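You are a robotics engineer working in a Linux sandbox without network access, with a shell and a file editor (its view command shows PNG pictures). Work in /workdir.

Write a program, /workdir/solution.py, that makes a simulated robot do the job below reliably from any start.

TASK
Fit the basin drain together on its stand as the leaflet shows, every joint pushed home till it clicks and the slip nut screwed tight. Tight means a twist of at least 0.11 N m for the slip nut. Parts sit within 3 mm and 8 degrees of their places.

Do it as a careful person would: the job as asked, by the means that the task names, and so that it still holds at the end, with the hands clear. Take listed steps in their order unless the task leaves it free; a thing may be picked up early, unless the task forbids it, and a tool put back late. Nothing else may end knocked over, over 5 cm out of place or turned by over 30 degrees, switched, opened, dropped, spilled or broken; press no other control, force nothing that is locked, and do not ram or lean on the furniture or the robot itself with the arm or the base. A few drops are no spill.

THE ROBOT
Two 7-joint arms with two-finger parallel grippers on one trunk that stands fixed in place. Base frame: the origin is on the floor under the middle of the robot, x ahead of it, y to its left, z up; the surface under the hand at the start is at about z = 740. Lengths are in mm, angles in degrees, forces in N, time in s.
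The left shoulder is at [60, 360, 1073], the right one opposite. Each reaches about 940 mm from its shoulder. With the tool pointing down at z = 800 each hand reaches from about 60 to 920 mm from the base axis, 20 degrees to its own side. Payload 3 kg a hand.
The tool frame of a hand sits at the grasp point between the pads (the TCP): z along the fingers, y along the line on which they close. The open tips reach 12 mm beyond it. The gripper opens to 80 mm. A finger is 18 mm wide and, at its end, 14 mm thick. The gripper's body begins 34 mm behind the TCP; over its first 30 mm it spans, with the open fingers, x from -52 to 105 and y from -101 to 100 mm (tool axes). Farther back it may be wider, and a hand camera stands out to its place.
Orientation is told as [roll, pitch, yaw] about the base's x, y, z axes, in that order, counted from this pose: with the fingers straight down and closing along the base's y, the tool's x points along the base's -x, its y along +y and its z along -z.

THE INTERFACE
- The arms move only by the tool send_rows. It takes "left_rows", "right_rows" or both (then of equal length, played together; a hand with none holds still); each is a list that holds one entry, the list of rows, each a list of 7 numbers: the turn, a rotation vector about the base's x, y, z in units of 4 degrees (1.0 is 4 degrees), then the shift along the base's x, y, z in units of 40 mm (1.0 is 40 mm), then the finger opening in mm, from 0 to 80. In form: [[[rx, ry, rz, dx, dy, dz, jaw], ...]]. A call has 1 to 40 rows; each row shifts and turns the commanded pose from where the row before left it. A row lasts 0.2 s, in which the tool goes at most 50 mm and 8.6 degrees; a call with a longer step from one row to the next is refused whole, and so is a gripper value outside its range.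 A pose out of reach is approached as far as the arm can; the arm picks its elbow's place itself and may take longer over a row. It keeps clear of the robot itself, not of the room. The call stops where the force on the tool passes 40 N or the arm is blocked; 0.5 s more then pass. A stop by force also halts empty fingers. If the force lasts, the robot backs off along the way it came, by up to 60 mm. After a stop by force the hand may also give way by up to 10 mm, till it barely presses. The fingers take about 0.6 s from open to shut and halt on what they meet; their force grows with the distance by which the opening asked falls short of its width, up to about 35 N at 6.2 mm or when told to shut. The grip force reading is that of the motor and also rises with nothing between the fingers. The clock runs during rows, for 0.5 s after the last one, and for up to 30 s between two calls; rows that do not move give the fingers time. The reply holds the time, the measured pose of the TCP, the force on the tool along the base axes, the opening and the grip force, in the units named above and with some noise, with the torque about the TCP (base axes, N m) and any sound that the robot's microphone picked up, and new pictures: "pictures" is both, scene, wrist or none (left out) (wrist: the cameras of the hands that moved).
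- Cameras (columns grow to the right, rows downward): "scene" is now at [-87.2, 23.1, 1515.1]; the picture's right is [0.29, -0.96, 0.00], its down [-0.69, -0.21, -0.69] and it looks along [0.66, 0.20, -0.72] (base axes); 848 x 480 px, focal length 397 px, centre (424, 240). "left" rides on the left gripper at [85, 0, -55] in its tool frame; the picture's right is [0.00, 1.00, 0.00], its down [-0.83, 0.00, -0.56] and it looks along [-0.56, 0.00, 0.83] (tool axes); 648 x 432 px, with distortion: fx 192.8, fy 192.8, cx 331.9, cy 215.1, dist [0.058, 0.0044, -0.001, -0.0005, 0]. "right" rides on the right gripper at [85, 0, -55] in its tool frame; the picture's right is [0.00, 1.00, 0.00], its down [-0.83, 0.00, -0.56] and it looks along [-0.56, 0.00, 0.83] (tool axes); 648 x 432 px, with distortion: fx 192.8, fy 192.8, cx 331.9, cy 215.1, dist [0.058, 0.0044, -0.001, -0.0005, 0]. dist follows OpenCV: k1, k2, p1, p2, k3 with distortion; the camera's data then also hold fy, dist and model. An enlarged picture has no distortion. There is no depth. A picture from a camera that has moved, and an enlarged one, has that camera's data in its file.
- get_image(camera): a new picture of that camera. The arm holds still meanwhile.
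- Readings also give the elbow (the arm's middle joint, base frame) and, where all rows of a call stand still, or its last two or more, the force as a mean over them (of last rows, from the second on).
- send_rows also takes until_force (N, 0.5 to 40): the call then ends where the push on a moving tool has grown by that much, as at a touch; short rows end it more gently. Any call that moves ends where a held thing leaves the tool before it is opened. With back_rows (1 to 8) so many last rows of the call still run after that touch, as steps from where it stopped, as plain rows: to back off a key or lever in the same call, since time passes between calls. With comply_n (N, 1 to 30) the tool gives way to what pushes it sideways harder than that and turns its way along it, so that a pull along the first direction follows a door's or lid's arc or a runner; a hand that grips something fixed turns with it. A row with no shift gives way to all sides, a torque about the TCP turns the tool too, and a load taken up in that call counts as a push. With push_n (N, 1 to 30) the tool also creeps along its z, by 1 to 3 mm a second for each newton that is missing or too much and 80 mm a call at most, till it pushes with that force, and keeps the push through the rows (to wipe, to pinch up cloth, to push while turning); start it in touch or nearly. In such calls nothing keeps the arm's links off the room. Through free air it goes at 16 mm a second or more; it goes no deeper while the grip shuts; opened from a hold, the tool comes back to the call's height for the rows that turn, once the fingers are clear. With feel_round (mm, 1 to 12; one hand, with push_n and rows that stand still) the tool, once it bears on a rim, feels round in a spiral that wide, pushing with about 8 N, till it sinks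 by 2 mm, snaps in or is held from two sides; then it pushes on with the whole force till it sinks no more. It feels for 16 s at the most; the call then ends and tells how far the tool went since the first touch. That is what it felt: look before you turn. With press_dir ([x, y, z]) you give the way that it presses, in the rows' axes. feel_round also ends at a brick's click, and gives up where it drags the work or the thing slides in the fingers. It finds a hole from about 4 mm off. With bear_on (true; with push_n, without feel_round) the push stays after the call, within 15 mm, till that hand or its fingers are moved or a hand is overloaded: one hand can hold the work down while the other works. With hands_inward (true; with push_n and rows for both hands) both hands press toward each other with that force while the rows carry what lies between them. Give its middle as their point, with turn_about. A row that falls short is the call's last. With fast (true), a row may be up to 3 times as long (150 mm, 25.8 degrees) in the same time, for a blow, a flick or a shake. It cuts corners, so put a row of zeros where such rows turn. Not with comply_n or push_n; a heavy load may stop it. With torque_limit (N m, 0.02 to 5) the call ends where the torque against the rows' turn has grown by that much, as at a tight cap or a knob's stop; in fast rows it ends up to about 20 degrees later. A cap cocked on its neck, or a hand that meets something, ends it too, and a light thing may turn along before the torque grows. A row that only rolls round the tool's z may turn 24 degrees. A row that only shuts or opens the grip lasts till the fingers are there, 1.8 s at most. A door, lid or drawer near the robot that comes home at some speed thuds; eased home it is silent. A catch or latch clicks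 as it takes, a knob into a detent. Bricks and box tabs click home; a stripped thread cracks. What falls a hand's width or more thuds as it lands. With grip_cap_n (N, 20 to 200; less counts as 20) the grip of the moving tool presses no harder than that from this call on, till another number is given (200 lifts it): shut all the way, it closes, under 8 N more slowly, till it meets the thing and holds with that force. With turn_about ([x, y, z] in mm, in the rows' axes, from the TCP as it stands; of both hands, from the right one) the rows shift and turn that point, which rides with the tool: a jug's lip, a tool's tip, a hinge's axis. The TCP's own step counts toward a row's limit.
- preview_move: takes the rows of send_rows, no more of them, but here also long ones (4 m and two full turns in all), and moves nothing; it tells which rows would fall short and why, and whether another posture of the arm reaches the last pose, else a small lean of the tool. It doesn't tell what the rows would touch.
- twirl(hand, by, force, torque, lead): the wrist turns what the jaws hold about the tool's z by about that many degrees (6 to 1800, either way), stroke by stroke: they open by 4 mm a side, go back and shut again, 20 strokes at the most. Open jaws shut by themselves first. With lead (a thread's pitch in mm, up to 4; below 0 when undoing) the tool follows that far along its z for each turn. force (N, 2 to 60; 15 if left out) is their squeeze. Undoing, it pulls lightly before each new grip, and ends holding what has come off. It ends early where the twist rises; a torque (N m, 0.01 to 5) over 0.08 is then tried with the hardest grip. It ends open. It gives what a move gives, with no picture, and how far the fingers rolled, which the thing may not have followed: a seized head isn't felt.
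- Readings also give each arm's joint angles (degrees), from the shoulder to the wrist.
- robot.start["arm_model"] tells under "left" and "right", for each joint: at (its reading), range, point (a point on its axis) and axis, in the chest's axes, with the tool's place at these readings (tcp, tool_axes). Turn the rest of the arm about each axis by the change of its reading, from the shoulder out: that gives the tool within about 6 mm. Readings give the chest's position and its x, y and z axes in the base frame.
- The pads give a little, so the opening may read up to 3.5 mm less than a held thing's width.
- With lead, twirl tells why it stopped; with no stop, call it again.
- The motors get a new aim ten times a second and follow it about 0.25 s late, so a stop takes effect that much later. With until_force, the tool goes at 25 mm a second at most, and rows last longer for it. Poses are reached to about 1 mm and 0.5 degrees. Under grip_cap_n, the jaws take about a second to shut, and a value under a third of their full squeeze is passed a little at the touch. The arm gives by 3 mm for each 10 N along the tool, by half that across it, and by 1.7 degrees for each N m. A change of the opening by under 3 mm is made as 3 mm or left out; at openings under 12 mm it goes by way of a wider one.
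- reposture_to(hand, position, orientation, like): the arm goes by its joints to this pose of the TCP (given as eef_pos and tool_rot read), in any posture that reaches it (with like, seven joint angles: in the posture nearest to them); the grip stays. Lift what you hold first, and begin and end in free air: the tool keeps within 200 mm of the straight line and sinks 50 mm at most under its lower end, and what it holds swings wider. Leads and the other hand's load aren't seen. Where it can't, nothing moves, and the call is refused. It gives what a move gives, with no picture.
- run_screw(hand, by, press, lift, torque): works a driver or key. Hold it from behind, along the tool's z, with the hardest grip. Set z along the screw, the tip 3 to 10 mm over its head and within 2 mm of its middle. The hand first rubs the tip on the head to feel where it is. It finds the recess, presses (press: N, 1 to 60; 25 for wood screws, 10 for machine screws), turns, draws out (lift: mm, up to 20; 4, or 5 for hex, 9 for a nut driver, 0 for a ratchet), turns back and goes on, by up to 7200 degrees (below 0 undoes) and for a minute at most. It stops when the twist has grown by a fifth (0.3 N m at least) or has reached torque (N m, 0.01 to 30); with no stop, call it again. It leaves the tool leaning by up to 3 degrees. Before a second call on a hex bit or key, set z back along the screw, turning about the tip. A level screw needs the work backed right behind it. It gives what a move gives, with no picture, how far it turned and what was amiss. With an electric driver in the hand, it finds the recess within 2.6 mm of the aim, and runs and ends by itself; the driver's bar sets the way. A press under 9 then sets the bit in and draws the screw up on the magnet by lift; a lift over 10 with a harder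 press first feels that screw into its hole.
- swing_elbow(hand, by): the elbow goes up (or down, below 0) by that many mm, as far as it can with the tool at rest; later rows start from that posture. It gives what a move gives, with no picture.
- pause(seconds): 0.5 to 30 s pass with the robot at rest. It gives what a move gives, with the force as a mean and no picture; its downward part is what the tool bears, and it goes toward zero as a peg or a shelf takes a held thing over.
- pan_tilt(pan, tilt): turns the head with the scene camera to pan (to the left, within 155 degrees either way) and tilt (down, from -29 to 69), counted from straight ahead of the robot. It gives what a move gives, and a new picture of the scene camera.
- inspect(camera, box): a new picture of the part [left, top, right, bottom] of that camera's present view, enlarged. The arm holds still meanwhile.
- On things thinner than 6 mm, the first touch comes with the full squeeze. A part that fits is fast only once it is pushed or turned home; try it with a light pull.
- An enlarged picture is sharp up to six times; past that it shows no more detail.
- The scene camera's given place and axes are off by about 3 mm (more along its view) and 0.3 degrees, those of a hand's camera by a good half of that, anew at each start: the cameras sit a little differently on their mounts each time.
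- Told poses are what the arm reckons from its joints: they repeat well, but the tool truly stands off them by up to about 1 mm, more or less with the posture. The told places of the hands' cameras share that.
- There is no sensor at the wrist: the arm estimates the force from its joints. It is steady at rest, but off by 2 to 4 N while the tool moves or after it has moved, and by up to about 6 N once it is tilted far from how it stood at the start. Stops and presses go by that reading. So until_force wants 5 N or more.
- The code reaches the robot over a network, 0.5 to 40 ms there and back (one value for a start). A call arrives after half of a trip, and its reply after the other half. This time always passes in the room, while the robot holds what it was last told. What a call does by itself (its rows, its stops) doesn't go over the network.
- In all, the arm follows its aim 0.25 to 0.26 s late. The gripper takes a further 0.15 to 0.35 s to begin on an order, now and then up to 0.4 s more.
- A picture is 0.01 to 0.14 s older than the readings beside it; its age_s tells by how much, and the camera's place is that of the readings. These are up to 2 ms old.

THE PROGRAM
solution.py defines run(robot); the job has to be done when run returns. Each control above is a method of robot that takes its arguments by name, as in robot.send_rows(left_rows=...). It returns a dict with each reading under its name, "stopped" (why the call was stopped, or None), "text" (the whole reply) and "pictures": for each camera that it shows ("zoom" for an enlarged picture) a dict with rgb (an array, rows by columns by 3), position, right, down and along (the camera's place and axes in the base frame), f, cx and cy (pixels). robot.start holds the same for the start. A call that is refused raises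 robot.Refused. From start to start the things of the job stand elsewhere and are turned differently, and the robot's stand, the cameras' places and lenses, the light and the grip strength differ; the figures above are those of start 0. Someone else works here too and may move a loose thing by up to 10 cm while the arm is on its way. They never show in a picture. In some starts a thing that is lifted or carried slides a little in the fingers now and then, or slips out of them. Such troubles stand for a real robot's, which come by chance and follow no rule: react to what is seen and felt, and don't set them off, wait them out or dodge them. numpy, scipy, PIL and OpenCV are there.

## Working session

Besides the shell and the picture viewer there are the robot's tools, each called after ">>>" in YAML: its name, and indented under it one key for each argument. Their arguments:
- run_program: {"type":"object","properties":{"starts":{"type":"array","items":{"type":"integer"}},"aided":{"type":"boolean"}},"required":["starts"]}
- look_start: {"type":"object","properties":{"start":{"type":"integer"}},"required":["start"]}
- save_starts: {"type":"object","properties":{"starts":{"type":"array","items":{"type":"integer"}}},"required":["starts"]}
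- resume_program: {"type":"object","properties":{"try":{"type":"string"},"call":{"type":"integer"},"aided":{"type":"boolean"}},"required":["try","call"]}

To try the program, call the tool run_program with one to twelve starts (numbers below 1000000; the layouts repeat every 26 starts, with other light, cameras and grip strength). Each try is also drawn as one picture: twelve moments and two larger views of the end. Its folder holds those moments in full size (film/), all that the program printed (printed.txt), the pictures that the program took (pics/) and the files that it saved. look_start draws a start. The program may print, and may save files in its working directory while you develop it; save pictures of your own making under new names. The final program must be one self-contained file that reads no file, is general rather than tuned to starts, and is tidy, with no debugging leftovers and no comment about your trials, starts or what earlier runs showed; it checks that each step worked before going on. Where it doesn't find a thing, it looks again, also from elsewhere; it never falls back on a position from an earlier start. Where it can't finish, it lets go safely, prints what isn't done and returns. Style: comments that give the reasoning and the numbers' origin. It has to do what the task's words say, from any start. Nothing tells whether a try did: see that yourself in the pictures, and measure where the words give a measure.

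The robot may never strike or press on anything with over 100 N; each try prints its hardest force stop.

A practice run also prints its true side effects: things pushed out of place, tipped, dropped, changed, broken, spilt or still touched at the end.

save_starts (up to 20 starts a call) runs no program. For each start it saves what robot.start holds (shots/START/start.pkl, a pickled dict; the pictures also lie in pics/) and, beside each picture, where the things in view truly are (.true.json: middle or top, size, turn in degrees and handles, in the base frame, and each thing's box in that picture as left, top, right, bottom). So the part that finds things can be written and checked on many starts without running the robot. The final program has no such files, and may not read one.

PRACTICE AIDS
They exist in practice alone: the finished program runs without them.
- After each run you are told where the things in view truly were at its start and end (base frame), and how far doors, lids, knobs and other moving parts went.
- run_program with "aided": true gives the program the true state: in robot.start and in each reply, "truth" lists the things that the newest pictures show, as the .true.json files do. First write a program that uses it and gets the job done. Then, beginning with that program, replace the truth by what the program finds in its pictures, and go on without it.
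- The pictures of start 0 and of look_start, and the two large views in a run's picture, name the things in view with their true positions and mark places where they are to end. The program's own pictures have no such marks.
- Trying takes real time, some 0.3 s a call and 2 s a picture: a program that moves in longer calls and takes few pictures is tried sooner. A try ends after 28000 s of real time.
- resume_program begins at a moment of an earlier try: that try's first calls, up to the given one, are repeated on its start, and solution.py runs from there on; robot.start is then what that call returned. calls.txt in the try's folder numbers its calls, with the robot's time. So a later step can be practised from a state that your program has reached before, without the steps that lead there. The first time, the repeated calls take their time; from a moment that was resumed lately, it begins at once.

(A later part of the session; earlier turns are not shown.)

```bash
cd /workdir/dev; cat a_geom.py
```

```text
"""Fit the basin drain together on its stand, in the order of the leaflet.

Lengths are in mm, angles in degrees, forces in N.  A pose is a 4 x 4 matrix in the base frame.
"""
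import functools

import cv2
import numpy as np
from scipy.spatial.distance import cdist
from scipy.spatial.transform import Rotation

EX, EY, EZ = np.eye(3)
BENCH_Z = 740.0
TOOL_DOWN = np.diag([-1.0, 1.0, -1.0])  # the tool's axes at roll = pitch = yaw = 0


# ------------------------------------------------------------------------------------------ poses

def pose(R=np.eye(3), p=(0.0, 0.0, 0.0)):
    T = np.eye(4)
    T[:3, :3], T[:3, 3] = R, p
    return T


def shift(p):
    return pose(p=p)


def turn(axis, angle, about=np.zeros(3)):
    R = Rotation.from_rotvec(np.asarray(axis) * angle, degrees=True).as_matrix()
    return pose(R, about - R @ about)


def moved(T, d):
    """T (one pose or many) shifted by d in the base frame."""
    T = T.copy()
    T[..., :3, 3] += d
    return T


def place(T, P):
    """The points P, given in the frame T (one pose or many), in the base frame."""
    return P @ np.swapaxes(T[..., :3, :3], -1, -2) + T[..., None, :3, 3]


def unit(v):
    return v / (np.linalg.norm(v, axis=-1, keepdims=True) + 1e-12)


def square_to(a):
    """Two unit vectors square to a and to each other."""
    u = unit(np.cross(a, EX if abs(a[0]) < 0.9 else EY))
    return u, np.cross(a, u)


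def between(a, b):
    return float(np.degrees(np.arctan2(np.linalg.norm(np.cross(a, b)), a @ b)))


def gap(A, B):
    """The shift and the rotation vector that take the pose A to B."""
    return B[:3, 3] - A[:3, 3], Rotation.from_matrix(B[:3, :3] @ A[:3, :3].T).as_rotvec(degrees=True)


def heading(v):
    return float(np.degrees(np.arctan2(v[1], v[0])))


inv = np.linalg.inv
norm = np.linalg.norm


# ----------------------------------------------------------------------------------------- shapes

class Shape:
    """A union of cylinders and boxes, with the edges that a camera can see on it."""

    def __init__(self):
        self.rods = np.zeros((0, 9))   # middle, axis, half length, radius, bore
        self.boxes = []                # pose, half sizes
        self.edges = np.zeros((0, 6))  # a point on a sharp edge, the edge's direction
        self.limbs = np.zeros((0, 7))  # a point on the axis of a round stretch, that axis, radius

    def ring(self, middle, axis, radius):
        t = np.linspace(0, 2 * np.pi, int(max(10, 1.5 * radius)), endpoint=False)
        u, v = square_to(axis)
        out = np.outer(np.cos(t), u) + np.outer(np.sin(t), v)
        self.edges = np.vstack([self.edges, np.hstack([middle + radius * out, np.cross(axis, out)])])
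        return self

    def lines(self, *corners, shut=True):
        corners = np.array(corners, float)
        for a, b in zip(corners, np.roll(corners, -1, 0) if shut else corners[1:]):
            n = int(norm(b - a) / 6)
            points = a + np.outer((np.arange(n) + 0.5) / n, b - a)
            self.edges = np.vstack([self.edges, np.hstack([points, np.tile(unit(b - a), (n, 1))])])
        return self

    def rings(self, *levels):
        """Rings round the z axis, each given as (z, radius)."""
        for z, radius in levels:
            self.ring(z * EZ, EZ, radius)
        return self

    def tube(self, axis, start, end, radius, at=(0.0, 0.0, 0.0), rims=True, bore=0.0):
        """A cylinder along axis through the point at; one can see through its bore."""
        at = np.array(at, float)
        self.rods = np.vstack([self.rods, [*(at + axis * (start + end) / 2), *axis, (end - start) / 2, radius, bore]])
        n = max(1, int((end - start) / 4))
        for s in start + (end - start) * (np.arange(n) + 0.5) / n:
            self.limbs = np.vstack([self.limbs, [*(at + axis * s), *axis, radius]])
        for s in (start, end) if rims else ():
            self.ring(at + axis * s, axis, radius)
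        return self

    def bend(self, middle, u, v, sweep, angle, radius):
        """A pipe on an arc of radius sweep that starts at middle + sweep * u and turns toward v."""
        def station(t):
            return middle + sweep * (np.cos(t) * u + np.sin(t) * v), np.cos(t) * v - np.sin(t) * u

        for t in np.radians(np.arange(7.5, angle, 15.0)):  # thinner, so as not to hide the true outline
            p, a = station(t)
            self.rods = np.vstack([self.rods, [*p, *a, 0.14 * sweep, radius - 0.5, 0]])
        for t in np.radians(np.arange(3.0, angle, 6.0)):
            p, a = station(t)
            self.limbs = np.vstack([self.limbs, [*p, *a, radius]])
        return self

    def box(self, low, high):
        low, high = np.array(low, float), np.array(high, float)
        self.boxes = self.boxes + [(shift((low + high) / 2), (high - low) / 2)]
        return self

    def at(self, T):
        """This shape, put at the pose T."""
        s = Shape()
        for name in ('rods', 'edges', 'limbs'):
            a = getattr(self, name)
            setattr(s, name, np.hstack([place(T, a[:, :3]), a[:, 3:6] @ T[:3, :3].T, a[:, 6:]]))
        s.boxes = [(T @ B, half) for B, half in self.boxes]
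        return s

    def __add__(self, other):
        s = Shape()
        for name in ('rods', 'edges', 'limbs'):
            setattr(s, name, np.vstack([getattr(self, name), getattr(other, name)]))
        s.boxes = self.boxes + other.boxes
        return s

    def hulls(self, n=16):
        """For each cylinder and box, points whose convex hull it is."""
        t = np.linspace(0, 2 * np.pi, n, endpoint=False)
        out = []
        for rod in self.rods:
            u, v = square_to(rod[3:6])
            circle = rod[:3] + rod[7] * (np.outer(np.cos(t), u) + np.outer(np.sin(t), v))
            out.append(np.vstack([circle - rod[3:6] * rod[6], circle + rod[3:6] * rod[6]]))
        signs = np.array([[i, j, k] for i in (-1, 1) for j in (-1, 1) for k in (-1, 1)])
        return out + [place(B, signs * half) for B, half in self.boxes]

    def skin(self):
        """Points spread over the surface: the hulls, and a circle half way along each long cylinder."""
        hulls = self.hulls(10)
        return np.vstack(hulls + [(hull[:10] + hull[10:]) / 2 for hull, rod in zip(hulls, self.rods) if rod[6] > 20])

    def distance(self, P):
        """How far the points P (n x 3) lie outside the shape; below 0 inside."""
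        d = np.full(len(P), 1e3)
        if len(self.rods):
            c, a = self.rods[:, :3], self.rods[:, 3:6]
            z = P @ a.T - (c * a).sum(1)
            out = np.sqrt(np.maximum((P * P).sum(1)[:, None] - 2 * P @ c.T + (c * c).sum(1) - z * z, 0)) - self.rods[:, 7]
            z = np.abs(z) - self.rods[:, 6]
            d = (np.hypot(np.maximum(out, 0), np.maximum(z, 0)) + np.minimum(np.maximum(out, z), 0)).min(1)
        for B, half in self.boxes:
            q = np.abs((P - B[:3, 3]) @ B[:3, :3]) - half
            d = np.minimum(d, norm(np.maximum(q, 0), axis=1) + np.minimum(q.max(1), 0))
        return d

    def hides(self, P, eye):
        """Which of the points P the shape hides from the eye (0.2 mm is pared off, so not its own edges)."""
        ray = eye - P
        hidden = np.zeros(len(P), bool)
        if len(self.rods):
            a, half, r = self.rods[:, 3:6], self.rods[:, 6] - 0.2, self.rods[:, 7] - 0.2
            w = P[:, None] - self.rods[:, :3]
            z, dz = (w * a).sum(2), ray @ a.T + 1e-9
            A = (ray * ray).sum(1)[:, None] - dz * dz + 1e-9
            B = (w * ray[:, None]).sum(2) - z * dz
            C = (w * w).sum(2) - z * z  # along the ray, the squared distance from the axis is A t t + 2 B t + C
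            disc = B * B - A * (C - r * r)
            root = np.sqrt(np.maximum(disc, 0))
            t0, t1 = (-half - z) / dz, (half - z) / dz
            enter = np.maximum(np.maximum((-B - root) / A, np.minimum(t0, t1)), 0)
            leave = np.minimum(np.minimum((-B + root) / A, np.maximum(t0, t1)), 1)
            widest = np.maximum(enter * (A * enter + 2 * B), leave * (A * leave + 2 * B)) + C
            hidden = ((disc > 0) & (enter < leave) & (widest > (self.rods[:, 8] + 0.2) ** 2)).any(1)
        for B, half in self.boxes:
            q, d = (P - B[:3, 3]) @ B[:3, :3], ray @ B[:3, :3] + 1e-9
            t0, t1 = (0.2 - half - q) / d, (half - 0.2 - q) / d
            hidden |= np.maximum(np.minimum(t0, t1).max(1), 0) < np.minimum(np.maximum(t0, t1).min(1), 1)
        return hidden

    def outline(self, eye):
        """The edge points seen from the eye, and at each the direction across its edge and the line of sight."""
        c, a, r = self.limbs[:, :3], self.limbs[:, 3:6], self.limbs[:, 6:]
        w = eye - c
        w = w - a * (w * a).sum(1, keepdims=True)
        k = np.minimum(r / (norm(w, axis=1, keepdims=True) + 1e-9), 1)
        toward, side = k * unit(w), np.sqrt(1 - k * k) * np.cross(a, unit(w))
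        sharp = self.edges[:, :3]
        P = np.vstack([sharp, c + r * (toward + side), c + r * (toward - side)])
        across = np.vstack([unit(np.cross(self.edges[:, 3:], sharp - eye)), toward + side, toward - side])
        seen = ~self.hides(P, eye)
        return P[seen], across[seen]


# ------------------------------------------------------------------------------------------ parts
# All sizes were measured in enlarged pictures of the hands' cameras.

HUB, SOCKET = 28.3, 18.0  # a fitting's outer radius, and how deep a pipe sits in it


class Part:
    """shape, face (what of it bears its colour) and rests (its ways to lie or stand) are in the part's own frame.

    holds: where the pads can take it, as (point, axis, width).  A round part looks the same when
    spun about its z, a reversible one also when turned end for end.
    """

    def __init__(self, shape, colour, holds, rests, is_round=True, reversible=False, face=None):
        self.shape, self.colour, self.holds, self.face = shape, colour, holds, face or shape
        self.is_round, self.reversible = is_round, reversible
        self.skin = self.face.skin()
        self.middle = (self.skin.min(0) + self.skin.max(0)) / 2
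        self.size = float(norm(shape.skin() - self.middle, axis=1).max())
        self.rests = []
        for rest in rests:  # on the bench, with its middle over the origin
            low = min(place(rest, h)[:, 2].min() for h in shape.hulls(48))
            x, y, _ = rest[:3, :3] @ self.middle
            self.rests.append(shift([-x, -y, BENCH_Z - low]) @ rest)

    def nearest(self, T, near):
        """Of the poses in which the part looks as at T, the one that is turned least from near."""
        if not self.is_round:
            return T
        was, now = near[:3, 2], T[:3, 2] * (-1 if self.reversible and T[:3, 2] @ near[:3, 2] < 0 else 1)
        axis = unit(np.cross(was, now) + 1e-9 * near[:3, 0])
        return pose(turn(axis, between(was, now))[:3, :3] @ near[:3, :3], T[:3, 3])

    def lies(self, step):
        """Its rests, each turned about the vertical in steps of that many degrees as far as that makes a difference."""
        out = []
        for rest in self.rests:
            span = step if self.is_round and abs(rest[2, 2]) > 0.9 else 180 if self.reversible else 360
            out.append(np.array([turn(EZ, a) @ rest for a in np.linspace(0, span, round(span / step), endpoint=False)]))
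        return out


UPRIGHT, UPSIDE_DOWN, ON_SIDE, ON_OTHER_SIDE = np.eye(4), turn(EX, 180), turn(EX, 90), turn(EX, -90)
ANY_WAY = [UPRIGHT, UPSIDE_DOWN, ON_SIDE]


def make_pipe(length, colour):
    h = length / 2
    shape = Shape().tube(EZ, -h + 1.2, h - 1.2, 24.0, bore=20.2)
    for side in (-1, 1):  # the band's edge, and the chamfered end
        shape.rings((8 * side, 24.05), (h * side, 22.8), (h * side, 20.2))
    spots = sorted({side * (h - back) for side in (-1, 1) for back in (13, 22, 34) if back < h})
    return Part(shape, colour, [(z * EZ, EZ, 48.0) for z in spots], [UPRIGHT, ON_SIDE], reversible=True)


def make_tee():
    """z runs up the stack and x along the branch, which sweeps down into it, as the leaflet's arrow does."""
    shape = Shape().tube(EZ, -33, 33, 25.5, rims=False).bend(np.array([40.0, 0, -32]), EZ, -EX, 39.2, 90, 24.1)
    shape.tube(EZ, -55, -33, HUB).tube(EZ, 33, 55, HUB).tube(EX, 40, 62, HUB, at=7.2 * EZ)
    shape.ring(-55 * EZ, EZ, 24.6).ring(55 * EZ, EZ, 24.6).ring(np.array([62, 0, 7.2]), EX, 24.6)
    holds = [(z * EZ, EZ, 2 * HUB) for z in (46, 53, -46)] + [(np.array([52, 0, 7.2]), EX, 2 * HUB), (7 * EZ, EZ, 51.0)]
    return Part(shape, 'black', holds, [UPRIGHT, ON_SIDE, ON_OTHER_SIDE, UPSIDE_DOWN, turn(EY, 90)], is_round=False)


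def make_trap():
    """The origin is the middle of the outlet's mouth, x leads into it, z is up when it is fitted."""
    down, up = 49.3 * EX, 117.0 * EX
    shape = Shape().tube(EX, 0, 21.7, HUB).ring(np.zeros(3), EX, 24.6)
    shape.bend(np.array([20.6, 0, -28.7]), EZ, EX, 28.7, 90, 24.2).tube(EZ, -70.2, -28.7, 24.2, at=down, rims=False)
    shape.tube(EZ, -69.5, -55.5, 27.9, at=down).bend(np.array([83.15, 0, -70.2]), -EX, -EZ, 33.85, 180, 24.2)
    shape.tube(EZ, -70.2, -43.8, 24.2, at=up, rims=False).tube(EZ, -43.8, -22.1, HUB, at=up).ring(up - 22.1 * EZ, EZ, 24.6)
    return Part(shape, 'black', [(9 * EX, EX, 2 * HUB)], [ON_OTHER_SIDE, ON_SIDE], is_round=False)


FLANGE = Shape().tube(EZ, 20.5, 26, 51.8).tube(EZ, 26, 47, 28.5).ring(47 * EZ, EZ, 24.3)


def make_stand(fitted=Shape()):
    """The origin lies on the bench under the flange, x runs along the board."""
    board = Shape().box([-70, -65, 0], [275, 65, 20]).lines([-70, -65, 20], [275, -65, 20], [275, 65, 20], [-70, 65, 20])
    for x, y in ((30, 30), (30, -30), (-30, 30), (-30, -30)):  # the washers
        board.ring(np.array([x, y, 27.0]), EZ, 5.3)
    return Part(FLANGE + board + fitted, 'black', [], [UPRIGHT], face=FLANGE)


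def make_leaflet():
    """A 420 x 297 sheet that leans back on an easel; the origin is the middle of its foot.

    It is found by its lower part, as its top is out of the pictures.
    """
    lean = turn(EY, 27)
    sheet = Shape().box([0, -210, 0], [1, 210, 120]).lines([0, -210, 120], [0, -210, 0], [0, 210, 0], [0, 210, 120], shut=False)
    easel = Shape().box([1, -210, 0], [30, 210, 297]).at(lean).box([60, -210, 0], [193, 210, 110])
    return Part(sheet.at(lean) + easel, 'grey', [], [UPRIGHT], is_round=False, face=sheet.at(lean))


def make_adapter():
    """From the bottom up: the spigot, the collar and the thread."""
    shape = Shape().tube(EZ, 0, 1.2, 22.5, rims=False).tube(EZ, 1.2, 19.7, 24.1).tube(EZ, 19.7, 32, 27.3)
    shape.tube(EZ, 32, 45, 21.4, rims=False).ring(46 * EZ, EZ, 19.8).ring(46 * EZ, EZ, 17.8).ring(0 * EZ, EZ, 17.8)
    return Part(shape, 'black', [(z * EZ, EZ, 54.6) for z in (29.5, 31.5)] + [(z * EZ, EZ, 42.8) for z in (43.5, 45.5)], ANY_WAY)


def make_cap():
    """It has a seam below its chamfered top."""
    shape = Shape().tube(EZ, 0, 19.5, 27.6).ring(0 * EZ, EZ, 24.3).ring(16.3 * EZ, EZ, 27.6).ring(20.2 * EZ, EZ, 26.8)
    return Part(shape, 'orange', [(z * EZ, EZ, 55.2) for z in (6, 14)], ANY_WAY)


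PARTS = {
    'stand': make_stand(),
    'leaflet': make_leaflet(),
    'medium pipe': make_pipe(76, 'yellow'),
    'tee': make_tee(),
    'long pipe': make_pipe(100, 'blue'),
    'trap': make_trap(),
    'adapter': make_adapter(),
    'tailpiece': Part(Shape().tube(EZ, -55, 55, 16.0, bore=13.7).rings((-55, 13.7), (55, 13.7)), 'chrome',
                      [(z * EZ, EZ, 32.0) for z in (-40, -25, 25, 40)], [UPRIGHT, ON_SIDE], reversible=True),
    'slip nut': Part(Shape().tube(EZ, 0, 15.8, 26.7).ring(15.8 * EZ, EZ, 16.7).ring(0 * EZ, EZ, 21.7), 'white',
                     [(z * EZ, EZ, 54.0) for z in (2.3, 13.5)], ANY_WAY),
    'short pipe': make_pipe(58, 'green'),
    'cap': make_cap(),
}
```

```bash
cd /workdir/dev; cat b_arm.py c_vision.py
```

```text
# ------------------------------------------------------------------------------------------- arms

def hand_balls(opening):
    """The hand as balls (x, y, z, radius) in the tool frame.

    The sizes come from pictures of one hand taken by the other.  The radii include the room wanted:
    about 1.5 mm at the fingers and 4 mm elsewhere.
    """
    w = opening / 2
    pads = [(x, s * (w + y), z, r) for s in (-1, 1)
            for x, y, z, r in [(x, 7.5, z, 8.0) for x in (-3, 3) for z in (0, 7)] + [(-7, 7.5, 11, 3.5), (7, 7.5, 11, 3.5)]]
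    pads += [(x, s * (w + 1.5), 12.5, 1.5) for s in (-1, 1) for x in (-6, 0, 6)]  # their sharp inner edges
    links = [(x, s * (w + y), z, 9.0) for s in (-1, 1) for x in (-3, 3) for y, z in ((14, -11), (20, -20), (20, -30))]
    palm = [(x, y, -40, 10.0) for x in (-12, 0, 12) for y in np.linspace(-96, 96, 17)]
    body = [(0, y, z, 25.0) for y in np.linspace(-84, 84, 7) for z in (-62, -92)]
    camera = [(92, 0, -66, 26.0), (68, 0, -78, 13.0), (46, 0, -86, 13.0)]
    back = [(-41, y, z, 15.0) for y in (-5, 5) for z in (-54, -71)]
    wrist = [(0, 0, z, 52.0) for z in range(-140, -280, -32)] + [(0, y, -132, 32.0) for y in (-64, 64)]
    return np.array(pads + links + palm + body + camera + back + wrist, float)


def hand_shape(opening):
    """What of the hand stands in its camera's way, in the tool frame."""
    w = opening / 2
    shape = Shape().box([-19, -103, -60], [19, 103, -32.5])
    for s in (-1, 1):
        shape.box([-10.5, min(s * w, s * (w + 16.5)), -6.5], [10.5, max(s * w, s * (w + 16.5)), 14.5])
        shape.box([-12, min(s * (w + 7), s * (w + 28)), -34], [12, max(s * (w + 7), s * (w + 28)), -5])
    return shape


class Arm:
    """The kinematics of one arm, from robot.start['arm_model'].  Everything works on many postures at once."""

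    def __init__(self, model, chest):
        self.zero = np.radians(model['at'])
        self.limits = np.array(model['range'], float)
        self.limits += [5, -5]
        self.limits[3, 0] = 36  # the elbow is stretched at 27 degrees, and the arm feels little there
        self.axes = unit(np.array(model['axis'], float)) @ chest[:3, :3].T
        self.points = place(chest, np.array(model['point'], float))
        self.tool = chest @ pose(Rotation.from_matrix(np.array(model['tool_axes']).T).as_matrix(), model['tcp'])
        self.skew = np.array([np.cross(a, -np.eye(3)) for a in self.axes])
        self.whim = np.zeros((3, 3))  # a cost on the tool's axes, changed so as not to fail the same way again

    def chain(self, Q):
        """The tool's poses, and each joint's axis and a point on it."""
        n = len(Q)
        R, t = np.tile(np.eye(3), (n, 1, 1)), np.zeros((n, 3))
        axes, points = np.empty((n, 7, 3)), np.empty((n, 7, 3))
        for i, a in enumerate((np.radians(Q) - self.zero).T[:, :, None, None]):
            axes[:, i], points[:, i] = R @ self.axes[i], R @ self.points[i] + t
            R = R @ (np.eye(3) + np.sin(a) * self.skew[i] + (1 - np.cos(a)) * (self.skew[i] @ self.skew[i]))
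            t = points[:, i] - R @ self.points[i]
        T = np.tile(np.eye(4), (n, 1, 1))
        T[:, :3, :3], T[:, :3, 3] = R, t
        return T @ self.tool, axes, points

    def strain(self, Q):
        """How awkward postures are (near a joint's end, elbow swung out or stretched), and the slope of that."""
        low = np.maximum(self.limits[:, 0] + 25 - Q, 0) / 25
        high = np.maximum(Q - self.limits[:, 1] + 25, 0) / 25
        weight = np.array([0, 0, 1 / 60, 0, 1 / 200, 0, 0]) ** 2
        return (low ** 2 + high ** 2 + weight * Q ** 2).sum(1), 2 * (high - low) / 25 + 2 * weight * Q

    def solve(self, goals, near=None):
        """Elbow-up postures for the tool poses goals, and which of them truly get there.

        With near, the postures that follow on from those; else the least strained ones.
        """
        if near is None:
            Q = np.tile([0.0, 20, 0, 110, 0, 60, 0], (len(goals), 1))
            wrist = goals[:, :3, 3] - 200 * goals[:, :3, 2] - self.points[0]
            facing = heading(self.chain(Q[:1])[0][0, :3, 3] - self.points[0])
            Q[:, 0] = (np.degrees(np.arctan2(wrist[:, 1], wrist[:, 0])) - facing) * self.axes[0, 2]
            T, axes, _ = self.chain(Q)
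            M = np.swapaxes(T[:, :3, :3], 1, 2) @ goals[:, :3, :3]
            roll = np.degrees(np.arctan2(M[:, 1, 0] - M[:, 0, 1], M[:, 0, 0] + M[:, 1, 1]))
            Q[:, 6] = roll * np.sign((axes[:, 6] * T[:, :3, 2]).sum(1))
        else:
            Q = np.broadcast_to(near, (len(goals), 7)).astype(float)
        rounds = 36 if near is None else 14
        for i in range(rounds + 1):
            T, axes, points = self.chain(Q)
            miss = np.hstack([(goals[:, :3, 3] - T[:, :3, 3]) / 250,
                              Rotation.from_matrix(goals[:, :3, :3] @ np.swapaxes(T[:, :3, :3], 1, 2)).as_rotvec()])
            if i == rounds:
                return Q, (norm(miss[:, :3], axis=1) < 1.0 / 250) & (norm(miss[:, 3:], axis=1) < 0.006)
            J = np.concatenate([np.cross(axes, T[:, None, :3, 3] - points) / 250, axes], 2)
            ease = np.zeros_like(Q)
            if near is None and 6 < i < rounds - 5:  # the spare freedom goes to easing the strain
                ease = np.radians(np.clip(-250 * self.strain(Q)[1], -8, 8))
            for _ in range(2):  # the second time without the joints that would run into their ends
                rest = miss - (J * ease[:, :, None]).sum(1)
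                step = np.degrees(ease + (J @ np.linalg.solve(np.swapaxes(J, 1, 2) @ J + 2e-3 * np.eye(6), rest[..., None]))[..., 0])
                free = ~((Q <= self.limits[:, 0]) & (step < 0) | (Q >= self.limits[:, 1]) & (step > 0))
                if free.all():
                    break
                J, ease = J * free[:, :, None], ease * free
            Q = Q + step / np.maximum(np.abs(step).max(1, keepdims=True) / 25, 1)
            if near is None and i <= 6:  # the last joint may go round either way
                middle = self.limits[6].mean()
                Q[:, 6] = (Q[:, 6] - middle + 180) % 360 - 180 + middle
                Q[:, :6] = np.clip(Q[:, :6], *self.limits[:6].T)
            else:
                Q = np.clip(Q, *self.limits.T)

    def balls(self, Q):
        """The tool's poses, and the upper arm, forearm and wrist as balls (with 10 mm of room)."""
        T, axes, p = self.chain(Q)
        shoulder, elbow, wrist = p[:, 1], p[:, 3], p[:, 5]
        forearm = wrist + axes[:, 4] * np.sign(((elbow - wrist) * axes[:, 4]).sum(1, keepdims=True)) * 384
        spots = [((shoulder + p[:, 2]) / 2, 80), (p[:, 2], 80), (elbow + 45 * axes[:, 3], 85), (elbow - 45 * axes[:, 3], 85)]
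        spots += [(forearm + (wrist - forearm) * s, 72) for s in (0.0, 0.2, 0.4)]
        spots += [(forearm + (wrist - forearm) * s + side * out * axes[:, 5], 62)
                  for s, out in ((0.6, 45), (0.8, 70), (1.0, 75)) for side in (-1, 1)]
        spots += [(wrist, 66)]
        return T, np.stack([np.hstack([c, np.full((len(Q), 1), r)]) for c, r in spots], 1)


# ----------------------------------------------------------------------------------------- seeing

TONE_WEIGHTS = np.float32([0.5, 0.6, 0.8])  # brightness counts least at an edge, as shadows have edges too
FAINT = 0.06  # the wood's grain changes the tones by some 0.02 a pixel, the edges of parts by 0.1 and more


def ramp(x, zero, one):
    return np.clip((x - zero) / (one - zero), 0, 1)


class View:
    """One enlarged picture, or several from one place put side by side.  screen is what of the robot hides things."""

    def __init__(self, pictures, screen=Shape()):
        first = pictures[0]
        self.screen = screen
        self.eye, self.f = np.array(first['position'], float), float(first['f'])
        self.axes = np.array([first['right'], first['down'], first['along']], float)
        spans = np.array([(np.array([[0, 0], p['rgb'].shape[1::-1]]) - [p['cx'], p['cy']]) * self.f / p['f'] for p in pictures])
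        low, high = spans[:, 0].min(0), spans[:, 1].max(0)
        self.centre, self.size = -low - 0.5, np.round(high - low).astype(int)  # cx and cy count from a pixel's corner
        rgb = np.zeros((*self.size[::-1], 3), np.float32)
        for p, (corner, _) in zip(pictures, spans):
            k = self.f / p['f']
            warp = np.hstack([k * np.eye(2), (corner - low + (k - 1) / 2)[:, None]])
            tile = cv2.warpAffine(p['rgb'].astype(np.float32), warp, tuple(self.size), borderMode=cv2.BORDER_REPLICATE)
            left = max(0, int(corner[0] - low[0]))
            rgb[:, left:] = tile[:, left:]
        # Logarithms of brightness, red over green and green over blue: shade changes only the first.
        logs = np.log(cv2.GaussianBlur(rgb, (0, 0), 0.9) + 10)
        self.tones = np.dstack([logs.mean(2), logs[..., 0] - logs[..., 1], logs[..., 1] - logs[..., 2]])
        self.colours = {}

    def colour(self, name):
        """How surely each pixel has that colour.  All is told against the bench's wood, which takes out the cast."""
        if not self.colours:
            light, red, yellow = cv2.split(cv2.GaussianBlur(self.tones, (0, 0), 1.2))
            wood = (abs(red - 0.25) < 0.18) & (abs(yellow - 0.42) < 0.2)
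            wood[0, 0] = True
            red, yellow = red - np.median(red[wood]), yellow - np.median(yellow[wood])
            share = wood.astype(np.float32) + 1e-3
            light = light - cv2.blur(light * share, (301, 301)) / cv2.blur(share, (301, 301))
            grey = ramp(yellow, -0.07, -0.19)
            self.colours = {
                'grey': grey, 'white': grey * ramp(light, 0.0, 0.2),
                'black': np.maximum(grey * ramp(light, 0.3, 0.0), ramp(light, -0.9, -1.3)),
                'chrome': ramp(yellow, -0.03, -0.14) * ramp(light, 0.4, 0.2),
                'orange': ramp(red, 0.25, 0.4) * ramp(yellow, 0.15, 0.35),
                'yellow': ramp(yellow, 0.2, 0.4) * ramp(red, 0.28, 0.15), 'blue': ramp(yellow, -0.5, -0.7),
                'green': ramp(red, -0.3, -0.5) * ramp(yellow, -0.3, -0.15)}
        return self.colours[name]

    def creases(self, p):
        """The edges, smeared by 2 mm at the point p, as the cosine and sine of twice their direction; up to 1 long."""
        blur = 2.2 / self.grain(p)
        dx, dy = (cv2.Sobel(self.tones, cv2.CV_32F, *order, scale=0.25) * TONE_WEIGHTS for order in ((1, 0), (0, 1)))
        xx, yy, xy = (dx * dx).sum(2), (dy * dy).sum(2), (dx * dy).sum(2)
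        pairs = blur * cv2.GaussianBlur(np.dstack([xx - yy, 2 * xy]) / (xx + yy + FAINT ** 2)[..., None], (0, 0), blur)
        return self.blank(pairs / np.maximum(norm(pairs, axis=2, keepdims=True), 1), Shape())

    def along_creases(self, creases, P, across, steps):
        """How well an outline runs along the creases, when shifted by each of the steps."""
        u, v = unit(self.pixels(P + across) - self.pixels(P)).T
        return (self.read(creases, P + steps[:, None]) * np.stack([u * u - v * v, 2 * u * v], 1)).sum(2).mean(1)

    def pixels(self, P):
        q = (P - self.eye) @ self.axes.T
        return self.centre + self.f * q[..., :2] / np.maximum(q[..., 2:], 1.0)

    def read(self, image, P):
        """The image at the points P (n x m x 3); zero outside it."""
        return cv2.remap(image, self.pixels(P).astype(np.float32), None, cv2.INTER_LINEAR)

    def grain(self, p):
        """The mm that one pixel spans at the point p."""
        return norm(p - self.eye) / self.f

    def blank(self, image, shape):
        """A copy of the image with zeros on the robot and on the shape's cylinders (its boxes are only backdrop)."""
        image = image.astype(np.float32)
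        for hull in shape.hulls()[:len(shape.rods)] + self.screen.hulls():
            if ((hull - self.eye) @ self.axes[2]).min() > 5:
                cv2.fillConvexPoly(image, cv2.convexHull(np.round(self.pixels(hull)).astype(np.int32)), 0.0)
        return image

    def outline(self, shape, others):
        """What this view shows of the shape's outline."""
        P, across = shape.outline(self.eye)
        uv = self.pixels(P)
        seen = ((uv > 5) & (uv < self.size - 6)).all(1) & ~(others + self.screen).hides(P, self.eye)
        return P[seen], across[seen]

    def edges(self, P, across, blur):
        """For each outline point, how far across it the picture has an edge (within about blur mm), and how surely."""
        step = self.grain(P.mean(0))
        s = step * np.arange(-(n := int(2.5 * blur / step) + 4), n + 1)
        line = P[:, None] + s[:, None] * across[:, None]
        along = 1.5 * step * np.cross(across, unit(P - self.eye))[:, None]
        tones = sum(self.read(self.tones, line + k * along) for k in (-1, 0, 1)) / 3
        slope = norm((tones[:, 2:] - tones[:, :-2]) * TONE_WEIGHTS, axis=2)
        before, peak, after = slope[:, :-2], slope[:, 1:-1], slope[:, 2:]
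        where = s[2:-2] + step * np.clip(0.5 * (after - before) / np.maximum(2 * peak - before - after, 1e-6), -0.5, 0.5)
        weight = (peak > before) * (peak >= after) * peak ** 2 / (peak ** 2 + FAINT ** 2) * np.exp(-0.5 * (where / blur) ** 2)
        return (weight * where).sum(1) / (weight.sum(1) + 1e-9), weight.max(1)


def settle(view, shape, T, play, others, reach, axes=np.eye(3), pivot=None):
    """Moves the shape from the pose T till its outline lies on the picture's edges, which may be reach mm off.

    play: how far it may well be off T, along and about the axes.  Gives the pose and the share of
    the outline that found an edge.
    """
    pivot = T[:3, 3] if pivot is None else pivot
    stiff, x, found = 1 / np.array(play, float) ** 2, np.zeros(6), T
    fine = max(0.6, 1.1 * view.grain(pivot))
    for blur in [*np.geomspace(max(reach / 2, fine), fine, 9), fine, fine, fine]:
        P, across = view.outline(shape.at(found), others)
        if len(P) < 25:
            return T, 0.0
        off, sure = view.edges(P, across, blur)
        J = np.hstack([across @ axes, np.radians(np.cross(P - pivot - axes @ x[:3], across) @ axes)])
        # Each point counts as if good to 1.5 blurs, as neighbours share their errors.
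        weighted = J.T * sure / (1.5 * blur) ** 2
        x += np.linalg.solve(weighted @ J + np.diag(stiff), 1.3 * weighted @ off - stiff * x)
        found = moved(turn(axes @ x[3:], 1, pivot) @ T, axes @ x[:3])
    return found, float(sure.mean())


def probes(view, face, P, across):
    """Points that lie 4 mm inside (+1) and outside (-1) the silhouette in the face's outline, and those signs."""
    pairs = np.stack([P - 4 * across, P + 4 * across])
    inside = face.hides(2 * pairs.reshape(-1, 3) - view.eye, view.eye).reshape(2, -1)
    rim = inside[0] != inside[1]
    return pairs[:, rim].reshape(-1, 3), np.where(inside[:, rim].ravel(), 1.0, -1.0)


def tint(view, part):
    """+1 where the picture has the part's colours, -1 where not.  Pipes are black with a coloured band."""
    colour = view.colour(part.colour)
    if part.colour in ('yellow', 'blue', 'green'):
        colour = np.maximum(colour, view.colour('black'))
    return 2 * colour - 1


def merit(view, part, T, others, edges):
    """How well the part at T explains the picture, up to 1: by its edges and by the colours along its silhouette.

    Up to 40 % of it may be hidden without loss.
    """
    face = part.face.at(T)
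    outline = face.outline(view.eye)
    P, signs = probes(view, face, *outline)
    if not len(P):
        return 0.0
    # Colours count where nothing else shows, both inside and outside.
    shown = view.read(view.blank(np.ones(view.size[::-1]), others), P.reshape(2, -1, 3)).min(0)
    agrees = (view.read(tint(view, part), P.reshape(2, -1, 3)) * signs.reshape(2, -1)).mean(0)
    in_sight = len(view.outline(face, others)[0]) / len(outline[0])
    return float(edges * min(in_sight / 0.6, 1) + shown @ agrees / max(shown.sum(), 0.6 * len(shown))) / 2


# A thing on the bench keeps its height and stays level, but for the errors of the camera's place.
ON_BENCH = (15, 15, 0.5, 0.2, 0.2, 15)


def confirm(view, part, T, others, reach=6.0):
    """The part's pose on the bench near T, and its merit."""
    T, edges = settle(view, part.shape, T, ON_BENCH, others, reach, pivot=place(T, part.middle[None])[0])
    if others.distance(place(T, part.skin)).min() < -8:  # it can't be inside something else
        return T, 0.0
    return T, merit(view, part, T, others, edges)


def search(view, part, others, area, expected=None):
    """Looks for the part lying any way with its middle in the area (x, y, x, y); gives its best pose and merit.

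    It is favoured to lie as expected, since the tee looks much the same upside down.
    """
    grid = np.mgrid[area[0]:area[2]:5.0, area[1]:area[3]:5.0, 0:1].reshape(3, -1).T
    centre = grid.mean(0) + (BENCH_Z + 25) * EZ
    colour, agrees = view.blank(view.colour(part.colour), others), view.blank(tint(view, part), others)
    creases = view.creases(centre)

    def favour(T):
        return 0.1 if expected is not None and norm(gap(part.nearest(T, expected), expected)[1]) < 20 else 0.0

    def rough_merits(T, steps):
        """For the part at T shifted by each of the steps; some 80 points of its outline do for that."""
        face = part.face.at(T)
        P, across = face.outline(view.eye)
        P, across = P[::1 + len(P) // 90], across[::1 + len(P) // 90]
        Q, signs = probes(view, face, P, across)
        colours = view.read(agrees, Q + steps[:, None]) @ signs / len(Q) if len(Q) else 0.0
        return (view.along_creases(creases, P, across, steps) + colours) / 2

    patch = np.mgrid[-20:21:10.0, -20:21:10.0, 0:1].reshape(3, -1).T
    guesses = []
    for lies in part.lies(float(np.clip(900 / part.size, 4, 15))):  # no point moves by over 16 mm in a step
        if part is PARTS['leaflet']:  # it faces the robot
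            lies = lies[lies[:, 0, 0] > 0.6]
        spots = grid
        if len(grid) > 500 and part.colour != 'chrome':  # only where its colour shows; but chrome mirrors the wood
            spots = grid[view.read(colour, (grid + place(lies[0], part.middle[None]))[None] + patch[:, None]).mean(0) > 0.12]
        # The outline changes slowly with the place, so one serves for a tile a quarter of the distance wide.
        tiles = np.floor(spots[:, :2] / (norm(centre - view.eye) / 4)) @ [1, 1000]
        for tile in np.unique(tiles):
            here = spots[tiles == tile]
            for T in lies:
                scores = rough_merits(moved(T, here.mean(0)), here - here.mean(0))
                guesses.append((scores.max() + favour(T), moved(T, here[scores.argmax()])))
    guesses.sort(key=lambda guess: -guess[0])
    likely = [T for score, T in guesses[:10] if score > 0.6 * guesses[0][0] > 0] + ([] if expected is None else [expected])
    if part.face is FLANGE:
        likely = [board_heading(view, part, T, others) for T in likely]
    return max((confirm(view, part, T, others) for T in likely), key=lambda found: found[1] + favour(found[0]), default=(None, 0.0))


def board_heading(view, stand, T, others):
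    """The stand at T, turned about its flange till the board's edges fit.  The board has the bench's colour."""
    T = settle(view, stand.face, T, ON_BENCH, others, 6.0)[0]

    def support(turned):
        P, across = view.outline(stand.shape.at(turned), others)
        return view.edges(P, across, 2.5)[1].sum() if len(P) else 0.0

    return max((T @ turn(EZ, a) for a in np.arange(0, 360, 1.5)), key=support)


def wall_line(view, others):
    """The y of the studs on the left, which begin 20 mm beyond the bench's edge; no grain runs that way."""
    def support(y):
        P = np.array([[x, y, BENCH_Z] for x in np.arange(600, 1050, 5.0)])
        return view.edges(P, np.tile(EY, (len(P), 1)), 2.5)[1][~others.hides(P, view.eye)].sum()

    return max(np.arange(560, 950, 2.0), key=support) + 20
```

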